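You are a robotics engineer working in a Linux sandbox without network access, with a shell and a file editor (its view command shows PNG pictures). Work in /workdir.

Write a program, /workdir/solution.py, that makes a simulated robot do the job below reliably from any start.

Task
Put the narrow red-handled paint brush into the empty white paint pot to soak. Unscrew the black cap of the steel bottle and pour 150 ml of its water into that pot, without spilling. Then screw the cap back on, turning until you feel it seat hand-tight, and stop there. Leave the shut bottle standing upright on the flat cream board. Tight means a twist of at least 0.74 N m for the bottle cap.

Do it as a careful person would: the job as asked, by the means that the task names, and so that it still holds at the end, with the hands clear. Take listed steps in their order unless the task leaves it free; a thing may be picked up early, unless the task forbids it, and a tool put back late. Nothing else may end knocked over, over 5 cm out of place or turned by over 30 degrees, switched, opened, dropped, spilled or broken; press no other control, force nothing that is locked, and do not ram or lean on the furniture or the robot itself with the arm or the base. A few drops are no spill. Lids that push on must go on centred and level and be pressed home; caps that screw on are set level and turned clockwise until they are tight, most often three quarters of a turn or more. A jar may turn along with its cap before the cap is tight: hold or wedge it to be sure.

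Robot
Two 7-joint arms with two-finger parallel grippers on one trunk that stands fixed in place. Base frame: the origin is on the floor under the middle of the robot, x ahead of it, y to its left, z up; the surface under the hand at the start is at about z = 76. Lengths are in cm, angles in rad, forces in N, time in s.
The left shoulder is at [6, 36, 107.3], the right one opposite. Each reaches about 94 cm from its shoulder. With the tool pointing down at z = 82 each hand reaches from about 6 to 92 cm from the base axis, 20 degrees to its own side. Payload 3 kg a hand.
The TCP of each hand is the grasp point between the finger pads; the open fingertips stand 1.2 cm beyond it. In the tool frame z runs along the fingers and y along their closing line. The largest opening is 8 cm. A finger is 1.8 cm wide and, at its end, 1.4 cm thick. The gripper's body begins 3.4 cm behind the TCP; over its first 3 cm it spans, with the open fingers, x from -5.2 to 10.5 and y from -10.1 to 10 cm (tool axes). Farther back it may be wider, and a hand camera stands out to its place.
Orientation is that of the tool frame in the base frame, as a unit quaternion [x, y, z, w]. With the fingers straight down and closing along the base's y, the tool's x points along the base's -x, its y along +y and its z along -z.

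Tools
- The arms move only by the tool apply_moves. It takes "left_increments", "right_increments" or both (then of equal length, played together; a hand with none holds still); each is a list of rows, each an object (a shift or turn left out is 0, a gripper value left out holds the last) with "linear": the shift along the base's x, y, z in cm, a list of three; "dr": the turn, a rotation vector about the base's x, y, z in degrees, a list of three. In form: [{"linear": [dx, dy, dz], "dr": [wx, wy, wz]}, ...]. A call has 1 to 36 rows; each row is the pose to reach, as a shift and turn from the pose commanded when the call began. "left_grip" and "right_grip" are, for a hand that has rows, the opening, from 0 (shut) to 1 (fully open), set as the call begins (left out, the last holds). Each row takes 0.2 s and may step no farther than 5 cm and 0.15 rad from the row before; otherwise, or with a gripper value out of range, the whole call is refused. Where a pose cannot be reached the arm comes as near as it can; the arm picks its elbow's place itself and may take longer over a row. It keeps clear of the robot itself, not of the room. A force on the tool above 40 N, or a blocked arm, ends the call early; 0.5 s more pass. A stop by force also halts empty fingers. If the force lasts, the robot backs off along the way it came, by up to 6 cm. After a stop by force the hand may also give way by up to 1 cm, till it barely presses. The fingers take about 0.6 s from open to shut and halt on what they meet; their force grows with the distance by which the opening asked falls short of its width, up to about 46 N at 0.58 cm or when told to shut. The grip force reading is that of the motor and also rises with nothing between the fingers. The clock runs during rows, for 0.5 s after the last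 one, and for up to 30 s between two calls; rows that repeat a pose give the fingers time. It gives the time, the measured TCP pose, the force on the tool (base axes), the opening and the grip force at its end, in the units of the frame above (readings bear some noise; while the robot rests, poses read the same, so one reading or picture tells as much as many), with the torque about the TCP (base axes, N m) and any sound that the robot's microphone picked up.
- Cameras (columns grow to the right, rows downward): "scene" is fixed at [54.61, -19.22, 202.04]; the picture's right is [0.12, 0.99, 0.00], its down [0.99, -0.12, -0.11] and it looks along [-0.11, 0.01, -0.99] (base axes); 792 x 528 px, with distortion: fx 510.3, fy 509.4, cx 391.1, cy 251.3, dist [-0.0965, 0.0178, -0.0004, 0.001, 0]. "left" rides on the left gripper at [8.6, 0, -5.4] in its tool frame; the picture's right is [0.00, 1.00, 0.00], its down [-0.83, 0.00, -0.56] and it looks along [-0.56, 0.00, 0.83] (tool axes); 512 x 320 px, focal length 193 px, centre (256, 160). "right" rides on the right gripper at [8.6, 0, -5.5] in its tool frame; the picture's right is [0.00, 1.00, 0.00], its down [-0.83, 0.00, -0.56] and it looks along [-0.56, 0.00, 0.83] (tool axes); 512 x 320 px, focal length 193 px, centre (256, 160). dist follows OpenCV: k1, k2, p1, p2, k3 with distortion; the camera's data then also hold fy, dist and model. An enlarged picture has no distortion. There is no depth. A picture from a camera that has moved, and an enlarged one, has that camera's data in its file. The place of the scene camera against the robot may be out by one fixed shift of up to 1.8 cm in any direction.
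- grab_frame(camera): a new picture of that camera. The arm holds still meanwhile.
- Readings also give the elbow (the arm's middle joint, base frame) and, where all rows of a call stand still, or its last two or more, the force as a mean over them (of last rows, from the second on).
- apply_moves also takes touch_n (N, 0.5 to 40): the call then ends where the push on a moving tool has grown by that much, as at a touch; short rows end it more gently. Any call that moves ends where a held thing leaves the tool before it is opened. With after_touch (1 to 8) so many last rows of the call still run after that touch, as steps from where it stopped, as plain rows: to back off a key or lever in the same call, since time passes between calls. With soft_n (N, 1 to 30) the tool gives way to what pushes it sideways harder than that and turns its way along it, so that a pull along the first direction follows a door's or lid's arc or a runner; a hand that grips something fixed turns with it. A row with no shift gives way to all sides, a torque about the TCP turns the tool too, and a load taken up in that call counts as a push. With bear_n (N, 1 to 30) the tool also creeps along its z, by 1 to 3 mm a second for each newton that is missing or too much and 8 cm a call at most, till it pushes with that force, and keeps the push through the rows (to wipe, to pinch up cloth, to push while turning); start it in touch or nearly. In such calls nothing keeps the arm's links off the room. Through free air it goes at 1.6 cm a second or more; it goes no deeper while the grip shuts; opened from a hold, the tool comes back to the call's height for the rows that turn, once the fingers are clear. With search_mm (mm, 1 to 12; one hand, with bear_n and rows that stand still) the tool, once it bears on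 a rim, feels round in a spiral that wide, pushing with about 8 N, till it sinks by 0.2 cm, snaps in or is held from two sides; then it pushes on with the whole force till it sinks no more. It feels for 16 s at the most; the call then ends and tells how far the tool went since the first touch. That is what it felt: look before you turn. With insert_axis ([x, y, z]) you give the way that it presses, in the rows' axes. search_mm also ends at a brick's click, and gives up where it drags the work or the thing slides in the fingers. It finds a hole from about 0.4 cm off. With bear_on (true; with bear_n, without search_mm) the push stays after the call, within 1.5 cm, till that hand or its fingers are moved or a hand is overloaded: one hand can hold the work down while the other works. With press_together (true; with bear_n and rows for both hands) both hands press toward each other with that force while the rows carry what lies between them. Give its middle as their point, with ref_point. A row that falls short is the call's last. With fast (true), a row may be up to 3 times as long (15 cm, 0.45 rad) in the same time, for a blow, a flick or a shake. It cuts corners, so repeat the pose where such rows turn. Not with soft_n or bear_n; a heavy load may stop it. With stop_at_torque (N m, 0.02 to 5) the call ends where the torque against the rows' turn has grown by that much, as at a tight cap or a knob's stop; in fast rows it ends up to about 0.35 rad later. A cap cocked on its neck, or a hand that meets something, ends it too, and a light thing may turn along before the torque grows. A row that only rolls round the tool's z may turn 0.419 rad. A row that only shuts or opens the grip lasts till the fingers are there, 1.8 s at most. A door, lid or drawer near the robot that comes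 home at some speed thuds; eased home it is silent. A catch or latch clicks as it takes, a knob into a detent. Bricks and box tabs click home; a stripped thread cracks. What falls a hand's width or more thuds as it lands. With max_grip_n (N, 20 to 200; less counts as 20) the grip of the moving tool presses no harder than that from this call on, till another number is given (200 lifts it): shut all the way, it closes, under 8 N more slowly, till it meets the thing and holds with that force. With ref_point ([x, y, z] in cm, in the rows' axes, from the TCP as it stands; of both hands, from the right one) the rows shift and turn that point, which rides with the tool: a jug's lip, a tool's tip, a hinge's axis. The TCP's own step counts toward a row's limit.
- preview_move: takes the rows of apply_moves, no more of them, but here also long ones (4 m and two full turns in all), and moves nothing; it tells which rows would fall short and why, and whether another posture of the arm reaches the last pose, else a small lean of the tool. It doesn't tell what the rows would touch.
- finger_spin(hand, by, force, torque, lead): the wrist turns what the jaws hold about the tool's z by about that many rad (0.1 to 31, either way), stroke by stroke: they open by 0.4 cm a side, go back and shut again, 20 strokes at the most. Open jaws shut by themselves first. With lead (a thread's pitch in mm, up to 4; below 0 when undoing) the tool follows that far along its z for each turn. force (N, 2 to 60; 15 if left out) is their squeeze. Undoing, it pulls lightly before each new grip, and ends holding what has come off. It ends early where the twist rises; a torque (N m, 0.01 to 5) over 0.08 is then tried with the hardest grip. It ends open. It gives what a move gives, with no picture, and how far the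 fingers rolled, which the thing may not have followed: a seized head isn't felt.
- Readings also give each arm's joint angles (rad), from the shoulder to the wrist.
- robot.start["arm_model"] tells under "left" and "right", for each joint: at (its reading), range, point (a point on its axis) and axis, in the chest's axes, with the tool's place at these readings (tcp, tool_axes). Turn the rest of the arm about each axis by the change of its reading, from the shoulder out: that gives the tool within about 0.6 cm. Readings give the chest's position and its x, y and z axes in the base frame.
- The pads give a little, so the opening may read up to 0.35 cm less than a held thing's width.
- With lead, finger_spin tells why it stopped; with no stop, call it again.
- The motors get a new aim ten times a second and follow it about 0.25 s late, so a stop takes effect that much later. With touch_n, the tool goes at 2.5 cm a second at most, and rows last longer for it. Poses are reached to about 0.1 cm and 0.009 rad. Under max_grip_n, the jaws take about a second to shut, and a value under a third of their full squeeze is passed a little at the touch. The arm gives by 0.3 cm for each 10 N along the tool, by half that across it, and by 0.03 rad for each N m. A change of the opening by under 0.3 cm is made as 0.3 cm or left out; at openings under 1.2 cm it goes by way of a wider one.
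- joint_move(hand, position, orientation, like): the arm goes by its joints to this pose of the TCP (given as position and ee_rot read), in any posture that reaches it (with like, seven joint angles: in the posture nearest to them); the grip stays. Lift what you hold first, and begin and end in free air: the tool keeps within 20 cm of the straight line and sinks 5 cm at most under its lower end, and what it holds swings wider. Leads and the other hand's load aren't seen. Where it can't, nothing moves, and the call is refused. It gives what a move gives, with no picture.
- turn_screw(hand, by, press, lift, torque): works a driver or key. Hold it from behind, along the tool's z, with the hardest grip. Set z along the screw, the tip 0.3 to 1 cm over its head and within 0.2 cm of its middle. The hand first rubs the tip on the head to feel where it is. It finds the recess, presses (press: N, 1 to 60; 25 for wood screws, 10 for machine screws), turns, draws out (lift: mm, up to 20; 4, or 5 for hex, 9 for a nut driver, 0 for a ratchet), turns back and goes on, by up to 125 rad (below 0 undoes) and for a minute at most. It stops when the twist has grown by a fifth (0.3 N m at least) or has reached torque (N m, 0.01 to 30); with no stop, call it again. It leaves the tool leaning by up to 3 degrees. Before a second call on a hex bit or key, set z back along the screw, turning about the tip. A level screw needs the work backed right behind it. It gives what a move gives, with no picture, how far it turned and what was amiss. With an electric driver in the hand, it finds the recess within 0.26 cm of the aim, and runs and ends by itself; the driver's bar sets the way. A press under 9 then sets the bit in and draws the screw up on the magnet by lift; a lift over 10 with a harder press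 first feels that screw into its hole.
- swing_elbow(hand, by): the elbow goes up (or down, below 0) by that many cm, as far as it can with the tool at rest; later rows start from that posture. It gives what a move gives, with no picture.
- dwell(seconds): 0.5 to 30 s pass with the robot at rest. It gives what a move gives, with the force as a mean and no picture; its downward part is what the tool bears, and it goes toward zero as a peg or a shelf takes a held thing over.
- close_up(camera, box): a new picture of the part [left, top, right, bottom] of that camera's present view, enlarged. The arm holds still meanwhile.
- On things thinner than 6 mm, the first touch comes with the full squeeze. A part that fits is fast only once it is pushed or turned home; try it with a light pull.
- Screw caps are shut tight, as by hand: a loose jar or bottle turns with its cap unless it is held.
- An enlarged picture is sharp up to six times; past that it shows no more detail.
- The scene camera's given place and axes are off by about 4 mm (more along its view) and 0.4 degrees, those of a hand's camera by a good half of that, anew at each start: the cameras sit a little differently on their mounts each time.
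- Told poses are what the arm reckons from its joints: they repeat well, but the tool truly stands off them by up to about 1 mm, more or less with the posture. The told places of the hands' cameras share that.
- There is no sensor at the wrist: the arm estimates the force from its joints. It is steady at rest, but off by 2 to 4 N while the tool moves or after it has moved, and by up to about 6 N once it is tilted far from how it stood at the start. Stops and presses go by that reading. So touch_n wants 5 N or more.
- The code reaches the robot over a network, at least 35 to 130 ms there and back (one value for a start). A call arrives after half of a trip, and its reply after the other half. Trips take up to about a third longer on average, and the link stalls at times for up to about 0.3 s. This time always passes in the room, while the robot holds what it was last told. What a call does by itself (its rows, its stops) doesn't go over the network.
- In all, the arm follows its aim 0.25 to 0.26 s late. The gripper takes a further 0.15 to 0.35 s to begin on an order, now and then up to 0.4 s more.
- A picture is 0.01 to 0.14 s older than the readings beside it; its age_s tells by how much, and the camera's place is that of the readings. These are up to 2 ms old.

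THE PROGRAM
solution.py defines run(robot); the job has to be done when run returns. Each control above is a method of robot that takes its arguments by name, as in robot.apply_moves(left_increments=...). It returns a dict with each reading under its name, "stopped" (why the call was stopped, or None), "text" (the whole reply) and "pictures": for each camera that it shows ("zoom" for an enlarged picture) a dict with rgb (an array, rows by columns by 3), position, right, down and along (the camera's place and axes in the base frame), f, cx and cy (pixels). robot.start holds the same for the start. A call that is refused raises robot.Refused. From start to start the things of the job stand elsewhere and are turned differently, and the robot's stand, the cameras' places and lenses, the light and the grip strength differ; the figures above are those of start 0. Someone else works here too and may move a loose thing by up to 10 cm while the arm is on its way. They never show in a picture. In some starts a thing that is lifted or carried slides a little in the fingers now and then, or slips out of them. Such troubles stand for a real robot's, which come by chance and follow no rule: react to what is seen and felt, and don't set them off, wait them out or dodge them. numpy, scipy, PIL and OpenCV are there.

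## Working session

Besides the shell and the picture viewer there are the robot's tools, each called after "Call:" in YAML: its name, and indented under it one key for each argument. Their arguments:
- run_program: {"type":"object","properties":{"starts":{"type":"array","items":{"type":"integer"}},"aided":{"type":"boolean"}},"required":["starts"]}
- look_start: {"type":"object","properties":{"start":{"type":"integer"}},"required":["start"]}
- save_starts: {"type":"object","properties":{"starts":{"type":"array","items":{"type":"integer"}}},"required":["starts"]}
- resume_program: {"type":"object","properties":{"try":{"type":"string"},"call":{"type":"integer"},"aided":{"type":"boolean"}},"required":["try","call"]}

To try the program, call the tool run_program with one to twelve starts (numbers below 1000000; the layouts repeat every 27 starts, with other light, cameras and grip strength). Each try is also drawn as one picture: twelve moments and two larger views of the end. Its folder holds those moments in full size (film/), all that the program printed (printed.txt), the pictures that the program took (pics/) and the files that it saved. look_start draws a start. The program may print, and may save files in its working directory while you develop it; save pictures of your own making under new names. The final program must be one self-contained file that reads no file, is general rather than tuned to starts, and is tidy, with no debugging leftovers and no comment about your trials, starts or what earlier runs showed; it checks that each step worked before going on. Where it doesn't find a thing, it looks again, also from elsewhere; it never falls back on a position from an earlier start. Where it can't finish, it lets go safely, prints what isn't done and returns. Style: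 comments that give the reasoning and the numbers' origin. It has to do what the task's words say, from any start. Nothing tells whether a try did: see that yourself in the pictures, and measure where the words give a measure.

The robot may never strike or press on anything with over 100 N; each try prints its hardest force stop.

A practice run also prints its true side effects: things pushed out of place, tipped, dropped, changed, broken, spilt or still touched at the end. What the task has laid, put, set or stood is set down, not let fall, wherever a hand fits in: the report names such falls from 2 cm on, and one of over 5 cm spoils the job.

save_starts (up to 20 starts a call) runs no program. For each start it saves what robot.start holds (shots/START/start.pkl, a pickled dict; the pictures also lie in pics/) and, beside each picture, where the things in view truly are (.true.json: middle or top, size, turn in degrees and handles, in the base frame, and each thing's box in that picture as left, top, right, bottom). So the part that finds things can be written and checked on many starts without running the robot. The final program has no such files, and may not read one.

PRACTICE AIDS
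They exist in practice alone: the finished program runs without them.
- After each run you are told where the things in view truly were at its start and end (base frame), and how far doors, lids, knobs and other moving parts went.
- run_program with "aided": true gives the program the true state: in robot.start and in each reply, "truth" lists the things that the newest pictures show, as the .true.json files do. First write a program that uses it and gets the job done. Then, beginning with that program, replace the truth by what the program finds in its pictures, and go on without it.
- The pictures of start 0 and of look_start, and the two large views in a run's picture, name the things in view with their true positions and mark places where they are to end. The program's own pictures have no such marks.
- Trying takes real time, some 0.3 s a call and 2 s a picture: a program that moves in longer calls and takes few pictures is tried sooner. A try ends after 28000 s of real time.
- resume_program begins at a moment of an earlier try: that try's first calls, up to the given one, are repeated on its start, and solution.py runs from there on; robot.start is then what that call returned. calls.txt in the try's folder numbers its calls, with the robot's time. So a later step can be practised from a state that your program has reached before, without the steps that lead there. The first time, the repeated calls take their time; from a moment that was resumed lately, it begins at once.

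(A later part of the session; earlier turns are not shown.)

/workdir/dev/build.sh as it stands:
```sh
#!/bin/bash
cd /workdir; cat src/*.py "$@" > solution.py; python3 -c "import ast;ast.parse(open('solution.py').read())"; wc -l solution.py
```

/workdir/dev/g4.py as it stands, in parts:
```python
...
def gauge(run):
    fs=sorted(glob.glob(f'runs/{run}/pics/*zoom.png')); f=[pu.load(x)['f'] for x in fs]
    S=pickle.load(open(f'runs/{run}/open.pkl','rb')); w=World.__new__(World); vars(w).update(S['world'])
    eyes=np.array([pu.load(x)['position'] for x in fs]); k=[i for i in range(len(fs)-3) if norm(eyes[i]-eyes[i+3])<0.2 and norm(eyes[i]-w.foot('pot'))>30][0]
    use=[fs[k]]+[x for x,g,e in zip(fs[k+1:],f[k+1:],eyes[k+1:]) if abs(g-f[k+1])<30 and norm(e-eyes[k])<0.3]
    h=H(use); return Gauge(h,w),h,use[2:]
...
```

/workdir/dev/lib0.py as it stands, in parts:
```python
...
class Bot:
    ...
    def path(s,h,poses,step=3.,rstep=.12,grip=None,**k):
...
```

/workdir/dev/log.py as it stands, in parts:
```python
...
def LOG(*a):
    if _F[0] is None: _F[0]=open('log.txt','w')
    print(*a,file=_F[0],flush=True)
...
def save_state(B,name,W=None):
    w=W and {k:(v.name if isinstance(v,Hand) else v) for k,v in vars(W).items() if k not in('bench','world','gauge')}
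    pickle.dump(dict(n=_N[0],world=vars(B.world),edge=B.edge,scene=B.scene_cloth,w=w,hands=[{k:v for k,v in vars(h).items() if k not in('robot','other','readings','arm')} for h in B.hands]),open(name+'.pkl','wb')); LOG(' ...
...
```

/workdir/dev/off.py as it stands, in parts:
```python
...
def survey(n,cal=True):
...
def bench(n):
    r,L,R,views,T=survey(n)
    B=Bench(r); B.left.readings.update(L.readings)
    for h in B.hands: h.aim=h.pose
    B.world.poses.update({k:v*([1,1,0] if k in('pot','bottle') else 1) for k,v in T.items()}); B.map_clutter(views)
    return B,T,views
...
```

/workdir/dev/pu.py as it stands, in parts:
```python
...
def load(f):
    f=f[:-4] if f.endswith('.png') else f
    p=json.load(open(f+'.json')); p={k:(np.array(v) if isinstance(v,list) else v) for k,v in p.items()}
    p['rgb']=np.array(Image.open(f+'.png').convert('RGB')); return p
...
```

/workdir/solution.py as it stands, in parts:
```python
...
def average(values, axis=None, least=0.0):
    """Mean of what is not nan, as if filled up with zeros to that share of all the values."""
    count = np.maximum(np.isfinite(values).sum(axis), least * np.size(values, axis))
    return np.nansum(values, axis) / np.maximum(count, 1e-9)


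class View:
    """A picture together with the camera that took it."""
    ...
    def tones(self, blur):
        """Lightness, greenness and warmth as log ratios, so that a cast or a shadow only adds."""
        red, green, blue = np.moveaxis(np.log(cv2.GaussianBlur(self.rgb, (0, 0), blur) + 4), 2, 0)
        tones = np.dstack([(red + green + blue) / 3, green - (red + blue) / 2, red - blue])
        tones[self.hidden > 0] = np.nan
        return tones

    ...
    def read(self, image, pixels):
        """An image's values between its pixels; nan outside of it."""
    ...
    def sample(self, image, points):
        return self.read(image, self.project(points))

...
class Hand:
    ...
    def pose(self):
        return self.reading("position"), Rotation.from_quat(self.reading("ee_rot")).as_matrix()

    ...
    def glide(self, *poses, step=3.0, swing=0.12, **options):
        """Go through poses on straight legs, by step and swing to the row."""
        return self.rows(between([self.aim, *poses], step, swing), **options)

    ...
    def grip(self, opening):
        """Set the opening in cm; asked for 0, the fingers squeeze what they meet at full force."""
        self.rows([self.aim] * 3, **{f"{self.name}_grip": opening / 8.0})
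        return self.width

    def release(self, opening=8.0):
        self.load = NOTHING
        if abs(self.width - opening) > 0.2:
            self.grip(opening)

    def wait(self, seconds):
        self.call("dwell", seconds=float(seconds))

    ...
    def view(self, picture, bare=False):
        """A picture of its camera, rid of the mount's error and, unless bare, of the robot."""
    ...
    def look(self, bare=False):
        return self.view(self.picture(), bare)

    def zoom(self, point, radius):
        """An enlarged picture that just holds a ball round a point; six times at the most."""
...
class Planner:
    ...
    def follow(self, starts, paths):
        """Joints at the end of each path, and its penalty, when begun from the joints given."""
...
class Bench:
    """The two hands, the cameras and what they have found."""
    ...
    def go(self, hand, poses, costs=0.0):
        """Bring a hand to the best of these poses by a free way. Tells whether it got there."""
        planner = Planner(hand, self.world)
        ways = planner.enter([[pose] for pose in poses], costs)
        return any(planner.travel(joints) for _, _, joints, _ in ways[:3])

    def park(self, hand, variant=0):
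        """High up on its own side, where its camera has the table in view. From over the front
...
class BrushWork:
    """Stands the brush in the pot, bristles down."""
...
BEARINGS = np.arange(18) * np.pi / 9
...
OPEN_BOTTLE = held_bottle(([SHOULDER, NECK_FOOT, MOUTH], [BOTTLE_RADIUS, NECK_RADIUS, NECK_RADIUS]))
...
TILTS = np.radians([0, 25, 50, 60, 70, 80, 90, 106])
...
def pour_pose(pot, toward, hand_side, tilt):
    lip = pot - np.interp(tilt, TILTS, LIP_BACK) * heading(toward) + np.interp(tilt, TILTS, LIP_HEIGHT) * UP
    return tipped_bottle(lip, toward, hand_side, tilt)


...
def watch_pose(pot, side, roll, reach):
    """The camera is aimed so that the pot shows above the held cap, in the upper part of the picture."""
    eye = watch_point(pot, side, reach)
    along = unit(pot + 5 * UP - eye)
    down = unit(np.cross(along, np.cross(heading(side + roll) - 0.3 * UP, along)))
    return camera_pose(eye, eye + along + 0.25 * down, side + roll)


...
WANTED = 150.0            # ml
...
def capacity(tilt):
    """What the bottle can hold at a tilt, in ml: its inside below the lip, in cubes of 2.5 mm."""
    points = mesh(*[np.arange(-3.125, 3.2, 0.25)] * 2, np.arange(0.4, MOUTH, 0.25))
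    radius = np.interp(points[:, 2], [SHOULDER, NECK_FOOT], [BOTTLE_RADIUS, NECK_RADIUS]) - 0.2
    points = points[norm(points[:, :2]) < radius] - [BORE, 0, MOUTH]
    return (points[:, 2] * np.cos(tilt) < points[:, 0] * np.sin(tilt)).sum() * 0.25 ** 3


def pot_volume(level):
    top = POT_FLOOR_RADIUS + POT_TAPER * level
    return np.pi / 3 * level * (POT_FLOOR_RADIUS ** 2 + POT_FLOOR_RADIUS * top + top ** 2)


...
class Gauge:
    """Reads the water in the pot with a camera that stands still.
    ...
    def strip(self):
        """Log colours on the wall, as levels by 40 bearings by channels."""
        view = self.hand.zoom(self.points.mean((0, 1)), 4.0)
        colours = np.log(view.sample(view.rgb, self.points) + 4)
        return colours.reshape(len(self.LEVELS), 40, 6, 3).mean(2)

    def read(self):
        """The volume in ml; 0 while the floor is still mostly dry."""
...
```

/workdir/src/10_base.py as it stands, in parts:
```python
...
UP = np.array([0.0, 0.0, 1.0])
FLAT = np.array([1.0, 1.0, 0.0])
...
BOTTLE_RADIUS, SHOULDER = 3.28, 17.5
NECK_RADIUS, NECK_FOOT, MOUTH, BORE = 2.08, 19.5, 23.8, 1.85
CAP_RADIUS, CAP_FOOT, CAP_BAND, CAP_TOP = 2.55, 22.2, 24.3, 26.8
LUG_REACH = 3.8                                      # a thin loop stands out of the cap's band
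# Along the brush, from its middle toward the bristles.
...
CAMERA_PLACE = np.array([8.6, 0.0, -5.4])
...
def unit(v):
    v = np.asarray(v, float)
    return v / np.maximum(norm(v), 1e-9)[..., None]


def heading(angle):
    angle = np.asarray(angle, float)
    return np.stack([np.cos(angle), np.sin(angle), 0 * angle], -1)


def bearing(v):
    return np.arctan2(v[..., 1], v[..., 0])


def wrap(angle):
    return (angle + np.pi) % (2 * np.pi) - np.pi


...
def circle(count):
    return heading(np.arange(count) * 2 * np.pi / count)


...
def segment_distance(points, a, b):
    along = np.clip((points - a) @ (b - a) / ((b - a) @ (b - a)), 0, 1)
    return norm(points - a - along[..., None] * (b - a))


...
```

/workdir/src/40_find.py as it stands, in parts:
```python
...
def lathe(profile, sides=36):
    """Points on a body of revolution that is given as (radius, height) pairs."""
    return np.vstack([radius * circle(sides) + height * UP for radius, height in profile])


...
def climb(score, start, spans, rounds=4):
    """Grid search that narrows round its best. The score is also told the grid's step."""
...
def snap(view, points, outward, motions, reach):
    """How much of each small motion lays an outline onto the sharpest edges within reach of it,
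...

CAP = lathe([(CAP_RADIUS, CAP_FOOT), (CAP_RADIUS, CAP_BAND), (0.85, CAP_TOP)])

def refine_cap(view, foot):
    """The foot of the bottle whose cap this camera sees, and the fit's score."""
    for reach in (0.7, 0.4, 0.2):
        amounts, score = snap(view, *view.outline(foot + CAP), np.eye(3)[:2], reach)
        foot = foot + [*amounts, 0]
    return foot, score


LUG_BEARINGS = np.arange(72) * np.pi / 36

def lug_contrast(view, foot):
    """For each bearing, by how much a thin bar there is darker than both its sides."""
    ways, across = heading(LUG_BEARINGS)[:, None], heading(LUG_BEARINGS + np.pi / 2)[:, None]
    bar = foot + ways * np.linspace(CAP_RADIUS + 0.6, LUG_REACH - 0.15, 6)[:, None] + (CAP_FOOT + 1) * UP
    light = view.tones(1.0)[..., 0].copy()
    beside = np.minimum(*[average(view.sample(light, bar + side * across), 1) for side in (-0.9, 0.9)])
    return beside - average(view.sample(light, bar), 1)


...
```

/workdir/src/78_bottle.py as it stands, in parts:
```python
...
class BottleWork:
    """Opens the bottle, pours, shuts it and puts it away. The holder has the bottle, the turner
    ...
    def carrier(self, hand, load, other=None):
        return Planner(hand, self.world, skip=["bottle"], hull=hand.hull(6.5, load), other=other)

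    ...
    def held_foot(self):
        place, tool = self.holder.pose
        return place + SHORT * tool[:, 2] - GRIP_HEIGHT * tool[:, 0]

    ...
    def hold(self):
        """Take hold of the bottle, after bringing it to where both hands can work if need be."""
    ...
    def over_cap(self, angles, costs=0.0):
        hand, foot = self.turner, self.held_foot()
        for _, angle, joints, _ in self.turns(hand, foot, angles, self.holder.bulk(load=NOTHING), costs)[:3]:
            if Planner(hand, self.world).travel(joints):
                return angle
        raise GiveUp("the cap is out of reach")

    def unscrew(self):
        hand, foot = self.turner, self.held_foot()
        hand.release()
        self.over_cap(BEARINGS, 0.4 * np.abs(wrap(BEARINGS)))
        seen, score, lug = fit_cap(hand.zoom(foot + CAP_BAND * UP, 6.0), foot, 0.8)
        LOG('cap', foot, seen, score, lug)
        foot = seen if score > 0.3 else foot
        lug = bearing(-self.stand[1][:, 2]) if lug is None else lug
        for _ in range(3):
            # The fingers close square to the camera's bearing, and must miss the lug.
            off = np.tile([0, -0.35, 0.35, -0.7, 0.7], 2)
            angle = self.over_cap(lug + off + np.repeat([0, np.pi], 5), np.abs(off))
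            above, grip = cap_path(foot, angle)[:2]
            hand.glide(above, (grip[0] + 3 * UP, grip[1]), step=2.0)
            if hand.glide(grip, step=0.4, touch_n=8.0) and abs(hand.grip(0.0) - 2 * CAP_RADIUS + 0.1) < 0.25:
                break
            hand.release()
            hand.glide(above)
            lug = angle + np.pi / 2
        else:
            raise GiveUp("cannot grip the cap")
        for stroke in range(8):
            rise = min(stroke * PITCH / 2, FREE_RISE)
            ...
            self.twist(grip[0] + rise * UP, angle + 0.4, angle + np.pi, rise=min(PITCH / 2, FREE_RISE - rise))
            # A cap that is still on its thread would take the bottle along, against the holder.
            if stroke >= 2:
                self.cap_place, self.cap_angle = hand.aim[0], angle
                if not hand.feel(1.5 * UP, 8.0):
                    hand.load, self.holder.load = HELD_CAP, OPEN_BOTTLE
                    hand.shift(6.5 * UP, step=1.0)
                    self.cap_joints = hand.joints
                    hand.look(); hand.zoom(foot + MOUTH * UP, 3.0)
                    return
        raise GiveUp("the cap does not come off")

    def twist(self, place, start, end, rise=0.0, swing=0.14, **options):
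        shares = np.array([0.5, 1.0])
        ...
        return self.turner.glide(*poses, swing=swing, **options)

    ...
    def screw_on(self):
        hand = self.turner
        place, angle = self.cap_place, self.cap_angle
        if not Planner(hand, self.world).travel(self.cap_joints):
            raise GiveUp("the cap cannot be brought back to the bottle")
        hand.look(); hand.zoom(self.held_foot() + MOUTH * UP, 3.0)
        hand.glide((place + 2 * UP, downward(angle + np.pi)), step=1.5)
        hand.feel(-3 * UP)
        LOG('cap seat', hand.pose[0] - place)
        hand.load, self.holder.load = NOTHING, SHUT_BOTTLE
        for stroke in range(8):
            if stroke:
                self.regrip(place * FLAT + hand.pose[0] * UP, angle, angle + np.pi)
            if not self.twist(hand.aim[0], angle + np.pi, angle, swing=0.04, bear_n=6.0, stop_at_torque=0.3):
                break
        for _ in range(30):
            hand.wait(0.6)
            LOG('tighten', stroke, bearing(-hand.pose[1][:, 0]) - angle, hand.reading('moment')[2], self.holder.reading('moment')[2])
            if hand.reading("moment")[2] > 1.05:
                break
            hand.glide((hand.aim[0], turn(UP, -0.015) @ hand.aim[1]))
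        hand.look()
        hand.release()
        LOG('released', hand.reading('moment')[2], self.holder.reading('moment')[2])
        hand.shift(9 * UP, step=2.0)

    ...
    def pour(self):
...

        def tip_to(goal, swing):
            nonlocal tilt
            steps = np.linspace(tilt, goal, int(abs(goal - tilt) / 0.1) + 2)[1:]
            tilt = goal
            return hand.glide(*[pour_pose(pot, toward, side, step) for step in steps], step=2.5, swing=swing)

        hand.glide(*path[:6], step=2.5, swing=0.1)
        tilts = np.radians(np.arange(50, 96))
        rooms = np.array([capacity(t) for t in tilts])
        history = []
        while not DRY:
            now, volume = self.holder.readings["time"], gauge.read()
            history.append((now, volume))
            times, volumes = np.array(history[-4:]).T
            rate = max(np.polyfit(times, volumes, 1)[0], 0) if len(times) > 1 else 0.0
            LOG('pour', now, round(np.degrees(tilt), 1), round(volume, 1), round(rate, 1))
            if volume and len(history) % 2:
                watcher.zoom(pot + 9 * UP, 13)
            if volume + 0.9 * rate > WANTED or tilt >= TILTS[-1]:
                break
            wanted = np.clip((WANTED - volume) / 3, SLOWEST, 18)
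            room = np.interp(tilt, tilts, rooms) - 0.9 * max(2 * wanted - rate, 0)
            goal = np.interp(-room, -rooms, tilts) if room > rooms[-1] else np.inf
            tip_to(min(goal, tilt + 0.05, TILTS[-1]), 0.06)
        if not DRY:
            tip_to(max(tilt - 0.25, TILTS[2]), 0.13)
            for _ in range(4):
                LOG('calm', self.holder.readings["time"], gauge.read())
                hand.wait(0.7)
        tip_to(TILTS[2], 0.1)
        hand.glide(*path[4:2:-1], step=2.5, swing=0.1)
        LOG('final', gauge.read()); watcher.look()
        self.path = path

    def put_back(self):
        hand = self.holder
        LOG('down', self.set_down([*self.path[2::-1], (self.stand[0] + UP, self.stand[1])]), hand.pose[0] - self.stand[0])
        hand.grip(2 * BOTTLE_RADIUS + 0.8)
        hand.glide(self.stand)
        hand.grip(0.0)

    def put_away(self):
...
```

```bash
cd /workdir && python3 - <<'E'
s=open('src/40_find.py').read()
s=s.replace("CAP = lathe([(CAP_RADIUS, CAP_FOOT), (CAP_RADIUS, CAP_BAND), (0.85, CAP_TOP)])","CAP = lathe([(CAP_RADIUS, CAP_FOOT), (CAP_RADIUS, CAP_BAND), (SPOUT_RADIUS, CAP_TOP)])")
a=s.index("LUG_BEARINGS =")
s=s[:a]+'''def find_mouth(view, near):
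    """The middle of the open mouth, a bright ring round a dark hole, and the fit's score."""
    light, ways = view.tones(1.5)[..., 0].copy(), circle(48)

    def score(places, gap):
        ring, hole = (view.sample(light, places[:, None] + radius * ways)
                      for radius in (BORE + 0.1, BORE - max(gap, 0.2)))
        return average(np.tanh(ring - hole), 1, least=0.7)

    place, _ = climb(score, near, [1.8, 1.8, 0], 4)
    for _ in range(2):
        outward = unit(np.cross(np.cross(UP, ways), place + BORE * ways - view.eye))
        amounts, share = snap(view, place + BORE * ways, outward, np.eye(3), 0.15)
        place = place + amounts
    return place, share


'''+s[a:]
s=s.replace("np.linspace(CAP_RADIUS + 0.6, LUG_REACH - 0.15, 6)","np.linspace(CAP_RADIUS + 0.6, LUG_REACH - 0.1, 6)")
open('src/40_find.py','w').write(s)
s=open('src/10_base.py').read()
s=s.replace("CAP_RADIUS, CAP_FOOT, CAP_BAND, CAP_TOP = 2.55, 22.2, 24.3, 26.8\nLUG_REACH = 3.8                                      # a thin","CAP_RADIUS, CAP_FOOT, CAP_BAND, CAP_TOP = 2.5, 22.2, 24.3, 26.7\nSPOUT_RADIUS, LUG_REACH = 0.76, 3.7                  # a thin")
open('src/10_base.py','w').write(s)

s=open('src/78_bottle.py').read()
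a=s.index("    def unscrew"); b=s.index("        for _ in range(3):\n            # The fingers close square")
s=s[:a]+'''    def see_cap(self):
        """The bottle's foot as the turner finds it, and the lug's bearing. Between two pictures
        the hand turns by half a turn, so that its camera's errors cancel."""
        hand, foot = self.turner, self.held_foot()
        angle = self.over_cap(BEARINGS, 0.4 * np.abs(wrap(BEARINGS)))
        views = [hand.zoom(foot + CAP_BAND * UP, 5.5)]
        self.twist(hand.aim[0], angle, angle + np.pi, swing=0.4)
        views.append(hand.zoom(foot + CAP_BAND * UP, 5.5))
        feet, scores = zip(*[refine_cap(view, foot) for view in views])
        contrast = sum(np.maximum(lug_contrast(view, seen), 0) for view, seen in zip(views, feet))
        LOG('cap', foot, feet, scores, np.degrees(LUG_BEARINGS[contrast.argmax()]), contrast.max(), TRUE.get('steel bottle'))
        return np.mean(feet, 0) if min(scores) > 0.4 else foot, LUG_BEARINGS[contrast.argmax()]

    def unscrew(self):
        hand = self.turner
        hand.release()
        foot, lug = self.see_cap()
'''+s[b:]
s=s.replace("abs(hand.grip(0.0) - 2 * CAP_RADIUS + 0.1) < 0.25","abs(hand.grip(0.0) - 2 * CAP_RADIUS) < 0.25")
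s=s.replace("hand.look(); hand.zoom(foot + MOUTH * UP, 3.0)\n","hand.look(); LOG('mouth', find_mouth(hand.zoom(foot + MOUTH * UP, 3.5), foot + MOUTH * UP), foot)\n")
s=s.replace("hand.look(); hand.zoom(self.held_foot() + MOUTH * UP, 3.0)\n","hand.look(); LOG('mouth', find_mouth(hand.zoom(self.held_foot() + MOUTH * UP, 3.5), self.held_foot() + MOUTH * UP), self.held_foot())\n")
a=s.index("        tilts = np.radians(np.arange(50, 96))"); b=s.index("    def put_back")
s=s[:a]+'''        history = []
        while not DRY:
            now, volume = self.holder.readings["time"], gauge.read()
            history.append((now, volume))
            times, volumes = np.array(history[-4:]).T
            rate = max(np.polyfit(times, volumes, 1)[0], 0) if len(times) > 1 else 0.0
            LOG('pour', now, round(np.degrees(tilt), 1), round(volume, 1), round(rate, 1))
            if volume + 1.1 * rate > WANTED or tilt >= TILTS[-1]:
                break
            wanted = np.clip((WANTED - volume) / 3, SLOWEST, 18)
            yields = max((capacity(tilt) - capacity(tilt + 0.04)) / 0.04, 750)
            tip_to(min(tilt + max(2 * wanted - rate, 0) / yields, TILTS[-1]), 0.06)
        if not DRY:
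            tip_to(max(tilt - 0.25, TILTS[2]), 0.13)
            for _ in range(3):
                LOG('calm', self.holder.readings["time"], gauge.read())
                hand.wait(0.7)
        tip_to(TILTS[2], 0.1)
        hand.glide(*path[4:2:-1], step=2.5, swing=0.1)
        LOG('final', gauge.read())
        self.path, self.toward, self.side = path, toward, side

'''+s[b:]
open('src/78_bottle.py','w').write(s)
E
cat > dev/t4.py <<'E'
def dump(W):
    H,w=W.holder,W.world; pot=w.foot('pot'); P=W.carrier(H,OPEN_BOTTLE)
    opts=[pot+d*heading(a)+z*UP for d in (19,24) for a in BEARINGS for z in (0,6)]
    paths=[[(H.aim[0]+14*UP,H.aim[1]),(pour_pose(o,W.toward,W.side,0)[0]*FLAT+(H.aim[0][2]+14)*UP,H.aim[1])]+[pour_pose(o,W.toward,W.side,t) for t in TILTS[1:]] for o in opts]
    for p in paths: p.append((p[-1][0]+6*UP,pour_pose(pot,W.toward,W.side,np.radians(122))[1]))
    _,c=P.follow(H.joints,paths); c+=[3*(segment_distance(pot,o,o+14*heading(W.toward))<13) for o in opts]; k=c.argmin(); LOG('dump',c[k],opts[k])
    a=H.aim; H.glide(*paths[k],step=3,swing=0.14); H.wait(3); H.glide(*paths[k][-2::-1],a,step=3,swing=0.14)
def more_views(W):
    T,w=W.turner,W.world; pot=w.foot('pot')
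    eye=T.pose[0]+T.pose[1]@CAMERA_PLACE; s=bearing(eye-pot)
    for d in (1.0,-1.0,2.2):
        if W.bench.go(T,[watch_pose(pot,s+d,r,38) for r in (0,1.57,3.14,-1.57)]):
            g=Gauge(T,w); g.empty=np.zeros_like(g.empty)-np.where(g.LEVELS<0,1,0)[:,None]*0; st=g.strip()
            dr=-ndimage.gaussian_filter1d(st,4,axis=0,order=1).mean(1); dr[g.LEVELS<0.5]=0
            LOG('view',d,g.foot,g.score,g.in_sight.mean(),pot_volume(g.LEVELS[dr.argmax()]))
def run(robot):
    global SLOWEST,DRY
    B=Bench(robot); DRY=MODE!='A'
    try:
        B.survey(["pot","bottle","board","brush"]); BrushWork(B).run(); save_state(B,'brush')
        W=BottleWork(B); W.hold(); save_state(B,'hold',W); W.unscrew(); save_state(B,'open',W)
        W.pour(); save_state(B,'poured',W)
        try:
            if MODE=='A': more_views(W)
            if MODE in 'AB': B.park(W.turner); dump(W)
        except Exception as e: LOG('EXC',repr(e))
        W.put_back(); save_state(B,'back',W); W.screw_on(); save_state(B,'shut',W); W.put_away()
    except GiveUp as e: print('GIVEUP',e)
MODE='A'
E
cat > dev/g5.py <<'E'
exec(open('/workdir/dev/off.py').read())
sys.path.insert(0,'/workdir/dev'); import pu
for f,foot in [('020_start5/pics/084',[49.37,-13.9,76]),('020_start0/pics/094',[31.55,-15.42,76]),('020_start6/pics/088',[64.66,-13.36,76])]:
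    v=View(pu.load(f'runs/{f}_zoom.png')); print([find_mouth(v,np.array(foot)+MOUTH*UP+d) for d in ([0,0,0],[1,-.8,.4])])
t=time.time(); capacity(1.4); print(time.time()-t)
E
python3 dev/g5.py; dev/build.sh dev/log.py dev/t4.py; python3 -m pyflakes solution.py 2>/dev/null | head
```

```text
[(array([ 49.34, -13.82,  99.26]), np.float64(0.8333333333333334)), (array([ 49.34, -13.82,  99.26]), np.float64(0.8333333333333334))]
[(array([ 31.38, -15.8 ,  99.11]), np.float64(0.9166666666666666)), (array([ 30.94, -15.41, 100.26]), np.float64(0.8333333333333334))]
[(array([ 64.57, -13.33,  99.06]), np.float64(0.9166666666666666)), (array([ 64.6 , -13.66,  99.75]), np.float64(0.4791666666666667))]
0.006281614303588867
1877 solution.py
```

```bash
cd /workdir && sed -i 's/NECK_RADIUS, NECK_FOOT, MOUTH, BORE = 2.08, 19.5, 23.8, 1.85/NECK_RADIUS, NECK_FOOT, MOUTH, BORE = 2.08, 19.5, 23.8, 1.8/' src/10_base.py && sed -i 's/climb(score, near, \[1.8, 1.8, 0\], 4)/climb(score, near, [1.8, 1.8, 1.0], 5)/' src/40_find.py && python3 dev/g5.py && dev/build.sh dev/log.py dev/t4.py
```

```text
[(array([ 49.29, -14.05,  99.64]), np.float64(0.8333333333333334)), (array([ 49.29, -14.05,  99.65]), np.float64(0.8333333333333334))]
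[(array([ 31.24, -15.61,  99.49]), np.float64(0.9166666666666666)), (array([ 31.24, -15.61,  99.5 ]), np.float64(0.9166666666666666))]
[(array([ 64.53, -13.56,  99.45]), np.float64(0.8958333333333334)), (array([ 64.56, -13.87, 100.11]), np.float64(0.5))]
0.005074024200439453
1877 solution.py
```

Call:
run_program:
  starts: [5,0,1,6]
  aided: true

```text
start 5: the program ran to its end; ended at 349 s after 252 calls; force stops 1, the hardest at 47 N; side effects: spilled 60 ml or g; flask/cap is still touched; something was spilt; picture: runs/021_start5/film.png
truly, at the start (base frame, cm): narrow paint brush middle [29.8, -1.5, 76.7], turned 7.0 degrees; paint pot middle [55.5, 13.8, 82.0], turned -60.0 degrees; steel bottle middle [49.5, -14.0, 87.9], turned 73.0 degrees; sample board middle [43.8, -36.6, 76.6], turned -110.0 degrees; bottle cap middle [49.7, -13.4, 100.5], turned 73.0 degrees
truly, at the end (base frame, cm): narrow paint brush middle [56.5, 15.9, 84.6], turned -118.0 degrees; paint pot middle [55.6, 13.9, 82.0], turned -60.0 degrees; steel bottle middle [43.5, -37.3, 89.1], turned 100.0 degrees; sample board middle [43.8, -36.6, 76.6], turned -110.0 degrees
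truly, parts that move: pole grip slides from 0 (shut) to 360 (open) mm: -0 at the start, -0 to -0 on the way, -0 at the end; pole locking collar turns from 0 (shut) to 90 (open) degrees: 0 at the start, 0 to 0 on the way, 0 at the end

start 0: the program ran to its end; ended at 353 s after 260 calls; force stops 0; side effects: spilled 42 ml or g; something was spilt; picture: runs/021_start0/film.png
truly, at the start (base frame, cm): narrow paint brush middle [29.3, 7.4, 76.7], turned 105.0 degrees; paint pot middle [54.7, 7.4, 82.0], turned 52.0 degrees; steel bottle middle [31.7, -15.2, 87.9], turned 153.0 degrees; sample board middle [69.8, -47.2, 76.6], turned 106.0 degrees; bottle cap middle [31.1, -14.9, 100.5], turned 153.0 degrees; wide paint brush middle [85.9, 25.2, 76.7], turned -86.0 degrees
truly, at the end (base frame, cm): narrow paint brush middle [56.6, 8.5, 84.6], turned -148.0 degrees; paint pot middle [54.7, 7.4, 82.0], turned 51.0 degrees; steel bottle middle [70.3, -47.2, 89.1], turned 67.0 degrees; sample board middle [69.8, -47.2, 76.6], turned 106.0 degrees; bottle cap middle [69.7, -46.8, 102.1], turned 147.0 degrees
truly, parts that move: pole grip slides from 0 (shut) to 360 (open) mm: -0 at the start, -0 to -0 on the way, -0 at the end; caulking gun trigger turns from 0 (shut) to 24 (open) degrees: -0 at the start, -0 to -0 on the way, -0 at the end; rod release plate turns from 0 (shut) to 7 (open) degrees: -0 at the start, -0 to -0 on the way, -0 at the end; plunger rod slides from 0 (shut) to 180 (open) mm: 0 at the start, 0 to 0 on the way, 0 at the end

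start 1: the program ran to its end; ended at 384 s after 269 calls; force stops 0; side effects: spilled 78 ml or g; something was spilt; picture: runs/021_start1/film.png
truly, at the start (base frame, cm): narrow paint brush middle [28.1, 25.1, 76.7], turned -109.0 degrees; paint pot middle [65.8, 27.5, 82.0], turned 106.0 degrees; steel bottle middle [40.2, -16.6, 87.9], turned -128.0 degrees; sample board middle [61.0, -38.5, 76.6], turned 16.0 degrees; bottle cap middle [39.8, -17.1, 100.5], turned -128.0 degrees; tin lid middle [59.0, 53.0, 88.8], turned -75.0 degrees
truly, at the end (base frame, cm): narrow paint brush middle [67.0, 29.4, 84.6], turned -119.0 degrees; paint pot middle [65.8, 27.5, 82.0], turned 106.0 degrees; steel bottle middle [61.0, -38.0, 89.1], turned -131.0 degrees; sample board middle [61.0, -38.5, 76.6], turned 16.0 degrees; bottle cap middle [60.9, -38.6, 102.0], turned -97.0 degrees
truly, parts that move: pole grip slides from 0 (shut) to 360 (open) mm: -0 at the start, -0 to -0 on the way, -0 at the end; pole locking collar turns from 0 (shut) to 90 (open) degrees: 0 at the start, 0 to 0 on the way, 0 at the end; caulking gun trigger turns from 0 (shut) to 24 (open) degrees: -0 at the start, -0 to -0 on the way, -0 at the end

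start 6: the program ran to its end; ended at 360 s after 253 calls; force stops 4, the hardest at 63 N; side effects: flask tipped; spilled 65 ml or g; flask was dropped, not set down; flask/cap was dropped, not set down; something was spilt; picture: runs/021_start6/film.png
truly, at the start (base frame, cm): narrow paint brush middle [58.8, 22.6, 76.7], turned -154.0 degrees; paint pot middle [73.7, 3.9, 82.0], turned -45.0 degrees; steel bottle middle [64.8, -13.6, 87.9], turned -47.0 degrees; sample board middle [62.1, -36.8, 76.6], turned 168.0 degrees; bottle cap middle [65.2, -14.1, 100.5], turned -47.0 degrees
truly, at the end (base frame, cm): narrow paint brush middle [75.6, 5.1, 84.6], turned -151.0 degrees; paint pot middle [73.7, 3.9, 82.0], turned -45.0 degrees; steel bottle middle [56.9, -6.8, 79.3], turned -47.0 degrees; sample board middle [62.1, -36.8, 76.6], turned 168.0 degrees
truly, parts that move: pole grip slides from 0 (shut) to 360 (open) mm: -0 at the start, -0 to -0 on the way, -0 at the end
```

```bash
cd /workdir; for n in 5 0 1 6; do echo == $n; grep -E "^(gauge|pour|calm|final|down|cap|STATE|view|mouth|dump|EXC)" runs/021_start$n/log.txt | grep -v " 0.0 0.0$" | sed 's/^pour //; s/array//g; s/np.float64//g' | cut -c1-150 | tr '\n' '|'; echo; done; sed -n '/STATE back/,/STATE shut/p' runs/021_start0/log.txt | grep -v held | sed 's/ q \[[^]]*\]//' | cut -c1-190 | head -40
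```

```text
== 5
STATE brush 32|STATE hold 41|cap [ 49.49 -13.88  76.05] (([ 49.62, -13.95,  76.05]), ([ 49.49, -14.11,  76.05])) ((0.7333333333333333), (0.8)) 70.0 1.3332846959431968 {'name': 'st|mouth (([ 49.45, -14.22,  99.9 ]), (0.8333333333333334)) [ 49.56 -14.03  76.05]|STATE open 73|gauge [55.73 14.14 76.13] 0.8888888888888888 0.7333333333333333 2.443460952792061 -1|160.1 91.4 41.4 13.8|161.0 92.9 74.1 29.3|161.9 93.4 103.4 38.1|162.8 93.4 118.2 28.9|163.7 93.4 133.5 21.4|calm 165.0 138.63232135121544|calm 166.4 138.47203649563275|calm 167.8 138.15149285670196|final 136.8696658962147|STATE poured 140|view 1.0 [55.4  14.08 76.24] 0.9333333333333333 0.13333333333333333 131.26820941990533|view -1.0 [55.99 13.88 76.3 ] 0.8888888888888888 0.16666666666666666 125.5178045514146|view 2.2 [55.22 13.78 76.23] 0.9555555555555556 0.6 129.35015838819004|dump 0.23336295335100374 [46.22 -2.42 76.  ]|down True [0.01 0.   0.09]|STATE back 165|mouth (([ 49.28, -14.43,  99.96]), (0.7916666666666666)) [ 49.44 -13.87  75.96]|cap seat [0.04 0.06 1.27]|STATE shut 243|
== 0
STATE brush 34|STATE hold 45|cap [ 31.45 -15.42  76.04] (([ 31.34, -15.4 ,  76.04]), ([ 31.36, -15.42,  76.04])) ((0.6555555555555556), (0.8111111111111111)) 155.0 2.2116584777832|mouth (([ 31.41, -15.47,  99.84]), (0.9375)) [ 31.35 -15.41  76.04]|STATE open 79|gauge [54.88  7.64 76.06] 0.8444444444444444 0.7333333333333333 2.443460952792061 -1|173.7 89.6 16.1 4.8|174.7 91.2 48.1 16.0|175.7 92.5 77.9 26.6|176.8 93.2 106.7 29.3|177.8 93.2 123.0 24.4|178.8 93.2 128.7 16.5|179.8 93.2 128.9 7.2|180.8 93.7 134.0 3.3|181.8 94.3 145.7 5.6|calm 183.2 158.25235405134342|calm 184.8 157.76833949815253|calm 186.2 158.4137096750354|final 156.80054580104718|STATE poured 152|view 1.0 [54.66  7.75 76.22] 0.9 0.13333333333333333 152.4493571575132|view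 -1.0 [54.9   7.29 76.32] 0.8555555555555555 0.26666666666666666 150.51753426325047|view 2.2 [54.23  7.39 76.19] 0.9555555555555556 0.6333333333333333 152.4493571575132|dump 0.2771156853240992 [45.42 -8.93 76.  ]|down True [-0.02 -0.05  0.07]|STATE back 179|mouth (([ 31.43, -15.49,  99.83]), (0.9375)) [ 31.44 -15.41  75.97]|cap seat [ 0.06 -0.04  1.1 ]|STATE shut 249|
== 1
STATE brush 59|STATE hold 68|cap [ 40.24 -16.9   76.09] (([ 40.32, -16.55,  76.09]), ([ 40.08, -16.86,  76.09])) ((0.6444444444444445), (0.8666666666666667)) 235.00000000000003 1.|mouth (([ 40.12, -16.76,  99.73]), (0.9166666666666666)) [ 40.2  -16.71  76.09]|STATE open 100|gauge [65.81 27.69 76.21] 0.8777777777777778 0.6 5.934119456780721 1|204.4 91.4 42.8 13.5|205.4 92.9 91.6 33.0|206.4 93.2 126.5 42.8|calm 207.8 113.47852276153483|calm 209.3 123.60350093205365|calm 210.8 123.79487511273001|final 125.51780455141463|STATE poured 162|view 1.0 [65.48 27.58 76.19] 0.8888888888888888 0.36666666666666664 114.05069953950034|view -1.0 [66.33 27.62 76.19] 0.9555555555555556 0.13333333333333333 108.3339774099548|view 2.2 [65.42 27.19 76.15] 0.9555555555555556 0.6333333333333333 112.14387975178713|dump 1.1849234298740052 [62.47  8.84 76.  ]|down True [ 0.04 -0.02  0.14]|STATE back 189|mouth (([ 40.1 , -16.8 ,  99.73]), (0.9166666666666666)) [ 40.19 -16.81  75.94]|cap seat [-0.02  0.03 -0.02]|STATE shut 260|
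== 6
STATE brush 34|STATE hold 43|cap [ 64.56 -13.46  76.02] (([ 64.51, -13.28,  76.02]), ([ 64.72, -13.55,  76.02])) ((0.8666666666666667), (0.8555555555555555)) 310.0 2.7735271453857|mouth (([ 64.5 , -13.5 ,  99.78]), (0.8333333333333334)) [ 64.61 -13.42  76.02]|STATE open 77|gauge [73.36  4.17 76.14] 0.9555555555555556 0.6333333333333333 2.443460952792061 -1|167.1 89.6 11.2 3.5|168.1 91.3 18.6 6.9|169.0 93.1 41.8 14.1|170.0 94.8 122.6 37.3|calm 171.3 111.1043213802974|calm 172.8 124.99559792224305|calm 174.2 124.64751176580901|final 123.25557985782677|STATE poured 140|view 1.0 [73.69  3.58 76.07] 0.8888888888888888 0.6333333333333333 127.43335690107658|view -1.0 [73.64  4.15 76.2 ] 0.8888888888888888 0.5 123.60350093205365|dump 0.09536067223580283 [55.47 -2.35 76.  ]|down True [-0.01 -0.08  1.65]|STATE back 160|mouth (([ 64.48, -13.62,  99.78]), (0.8333333333333334)) [ 64.62 -13.31  75.95]|cap seat [0.02 0.09 1.24]|STATE shut 238|
STATE back 179
#180 joint t246.0 R847 l [41.47, 7.05, 119.9] F [0.0, 0.3, 0.6] M [-0.09, 0.07, 0.13] w 4.96 
#181 joint t247.9 R852 l [31.35, -15.44, 108.29] F [-0.4, -0.7, -0.6] M [0.13, -0.05, -0.03] w 4.96 
#182 pic left R861
#183 pic left R864
mouth (array([ 31.43, -15.49,  99.83]), np.float64(0.9375)) [ 31.44 -15.41  75.97]
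#184 apply t250.0 R868 l [31.43, -15.41, 102.29] F [0.0, 0.9, 0.2] M [-0.14, -0.06, 0.05] w 4.96 
#185 apply t252.6 R875 l [31.41, -15.45, 101.39] F [-1.8, -1.2, -1.2] M [-0.01, -0.16, 0.07] w 4.96 {'touch_n': 6.0} !! stopped in row 10 (left hand): the force on the tool changed by as muc
cap seat [ 0.06 -0.04  1.1 ]
#186 apply t261.2 R901 l [31.39, -15.47, 100.24] F [-0.2, -1.1, 4.7] M [-0.01, 0.01, 0.02] w 4.96 {'bear_n': 6.0, 'stop_at_torque': 0.3}
#187 dwell t262.5 R909 l [31.38, -15.46, 100.24] F [-0.6, -1.2, 4.2] M [-0.01, 0.03, -0.06] w 4.96 {'seconds': 0.6}
tighten 0 -4.559851736594167 -0.06 0.19
#188 apply t263.3 R912 l [31.39, -15.5, 100.24] F [1.6, -0.9, 2.5] M [-0.09, 0.16, -0.02] w 4.96 
#189 dwell t264.5 R916 l [31.39, -15.5, 100.24] F [0.6, 0.3, 3.7] M [-0.09, 0.15, -0.07] w 4.96 {'seconds': 0.6}
tighten 0 -4.569850114106419 -0.07 0.28
#190 apply t265.3 R918 l [31.4, -15.48, 100.24] F [0.0, -1.1, 3.1] M [-0.06, 0.13, 0.08] w 4.96 
#191 dwell t266.6 R922 l [31.39, -15.48, 100.24] F [0.4, -1.3, 3.1] M [0.01, 0.11, 0.09] w 4.96 {'seconds': 0.6}
tighten 0 -4.589849477853865 0.09 0.15
#192 apply t267.4 R924 l [31.4, -15.51, 100.23] F [-0.5, -0.1, 4.4] M [0.02, -0.02, 0.07] w 4.96 
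#193 dwell t268.6 R928 l [31.39, -15.46, 100.24] F [-0.7, -0.3, 5.0] M [-0.03, 0.06, -0.04] w 4.96 {'seconds': 0.6}
tighten 0 -4.604262189982875 -0.04 0.34
#194 apply t269.5 R931 l [31.4, -15.5, 100.23] F [0.1, 0.5, 4.2] M [-0.11, 0.06, -0.02] w 4.96 
#195 dwell t270.7 R934 l [31.4, -15.51, 100.23] F [0.8, 0.2, 4.9] M [0.16, 0.11, 0.02] w 4.96 {'seconds': 0.6}
tighten 0 -4.617047289970459 0.02 0.26
#196 apply t271.6 R937 l [31.39, -15.44, 100.24] F [-0.8, -0.4, 5.6] M [-0.02, -0.01, 0.02] w 4.96 
#197 dwell t272.8 R940 l [31.38, -15.44, 100.24] F [-0.2, 0.0, 4.7] M [-0.06, 0.02, 0.01] w 4.96 {'seconds': 0.6}
tighten 0 -4.631467346424873 0.01 0.23
#198 apply t273.6 R943 l [31.36, -15.49, 100.23] F [0.2, 0.9, 5.1] M [0.11, 0.38, 0.06] w 4.96 
#199 dwell t274.9 R946 l [31.37, -15.49, 100.23] F [-1.4, 1.5, 6.3] M [0.14, 0.25, -0.15] w 4.96 {'seconds': 0.6}
tighten 0 -4.648664381180135 -0.15 0.39
#200 apply t275.7 R949 l [31.39, -15.45, 100.24] F [-1.0, -0.4, 4.2] M [0.05, -0.07, 0.01] w 4.96 
#201 dwell t276.9 R957 l [31.39, -15.45, 100.24] F [-1.1, -0.5, 4.0] M [0.08, -0.11, 0.03] w 4.96 {'seconds': 0.6}
tighten 0 -4.658653708261618 0.03 0.28
#202 apply t277.8 R960 l [31.39, -15.5, 100.23] F [-0.8, 0.0, 4.2] M [0.08, 0.03, -0.04] w 4.96 
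#203 dwell t279.0 R963 l [31.4, -15.46, 100.23] F [-1.1, -0.8, 4.3] M [0.12, 0.02, 0.0] w 4.96 {'seconds': 0.6}
tighten 0 -4.674735596183824 0.0 0.24
#204 apply t279.9 R966 l [31.4, -15.5, 100.23] F [-0.5, -0.6, 3.8] M [0.17, 0.11, -0.02] w 4.96 
#205 dwell t281.1 R969 l [31.4, -15.5, 100.23] F [-1.1, 0.3, 4.0] M [0.08, 0.06, -0.12] w 4.96 {'seconds': 0.6}
tighten 0 -4.68915426534364 -0.12 0.4
#206 apply t281.9 R971 l [31.38, -15.45, 100.23] F [-1.5, -0.4, 5.4] M [0.1, 0.25, -0.05] w 4.96 
```

```bash
cd /workdir; ls; wc -l src/*.py dev/*.py; cat dev/build.sh
```

```text
dev
pics
runs
shots
solution.py
src
start0
   138 src/10_base.py
    86 src/20_arm.py
   145 src/30_view.py
   304 src/40_find.py
   150 src/50_hand.py
   166 src/60_plan.py
    97 src/70_job.py
   174 src/72_brush.py
    93 src/74_moves.py
    79 src/76_gauge.py
   351 src/78_bottle.py
    16 dev/e1.py
    19 dev/e2.py
    16 dev/e3.py
    22 dev/e4.py
    35 dev/e5.py
    22 dev/e6.py
    18 dev/g1.py
    16 dev/g2.py
    31 dev/g3.py
    21 dev/g4.py
     5 dev/g5.py
    81 dev/lib0.py
    65 dev/log.py
    21 dev/lst.py
     6 dev/o1.py
    41 dev/off.py
    15 dev/plot.py
    22 dev/pu.py
     1 dev/quiet.py
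    12 dev/sheet.py
    10 dev/slides.py
     5 dev/t1.py
    11 dev/t2.py
    21 dev/t3.py
    29 dev/t4.py
  2344 total
#!/bin/bash
cd /workdir; cat src/*.py "$@" > solution.py; python3 -c "import ast;ast.parse(open('solution.py').read())"; wc -l solution.py
```

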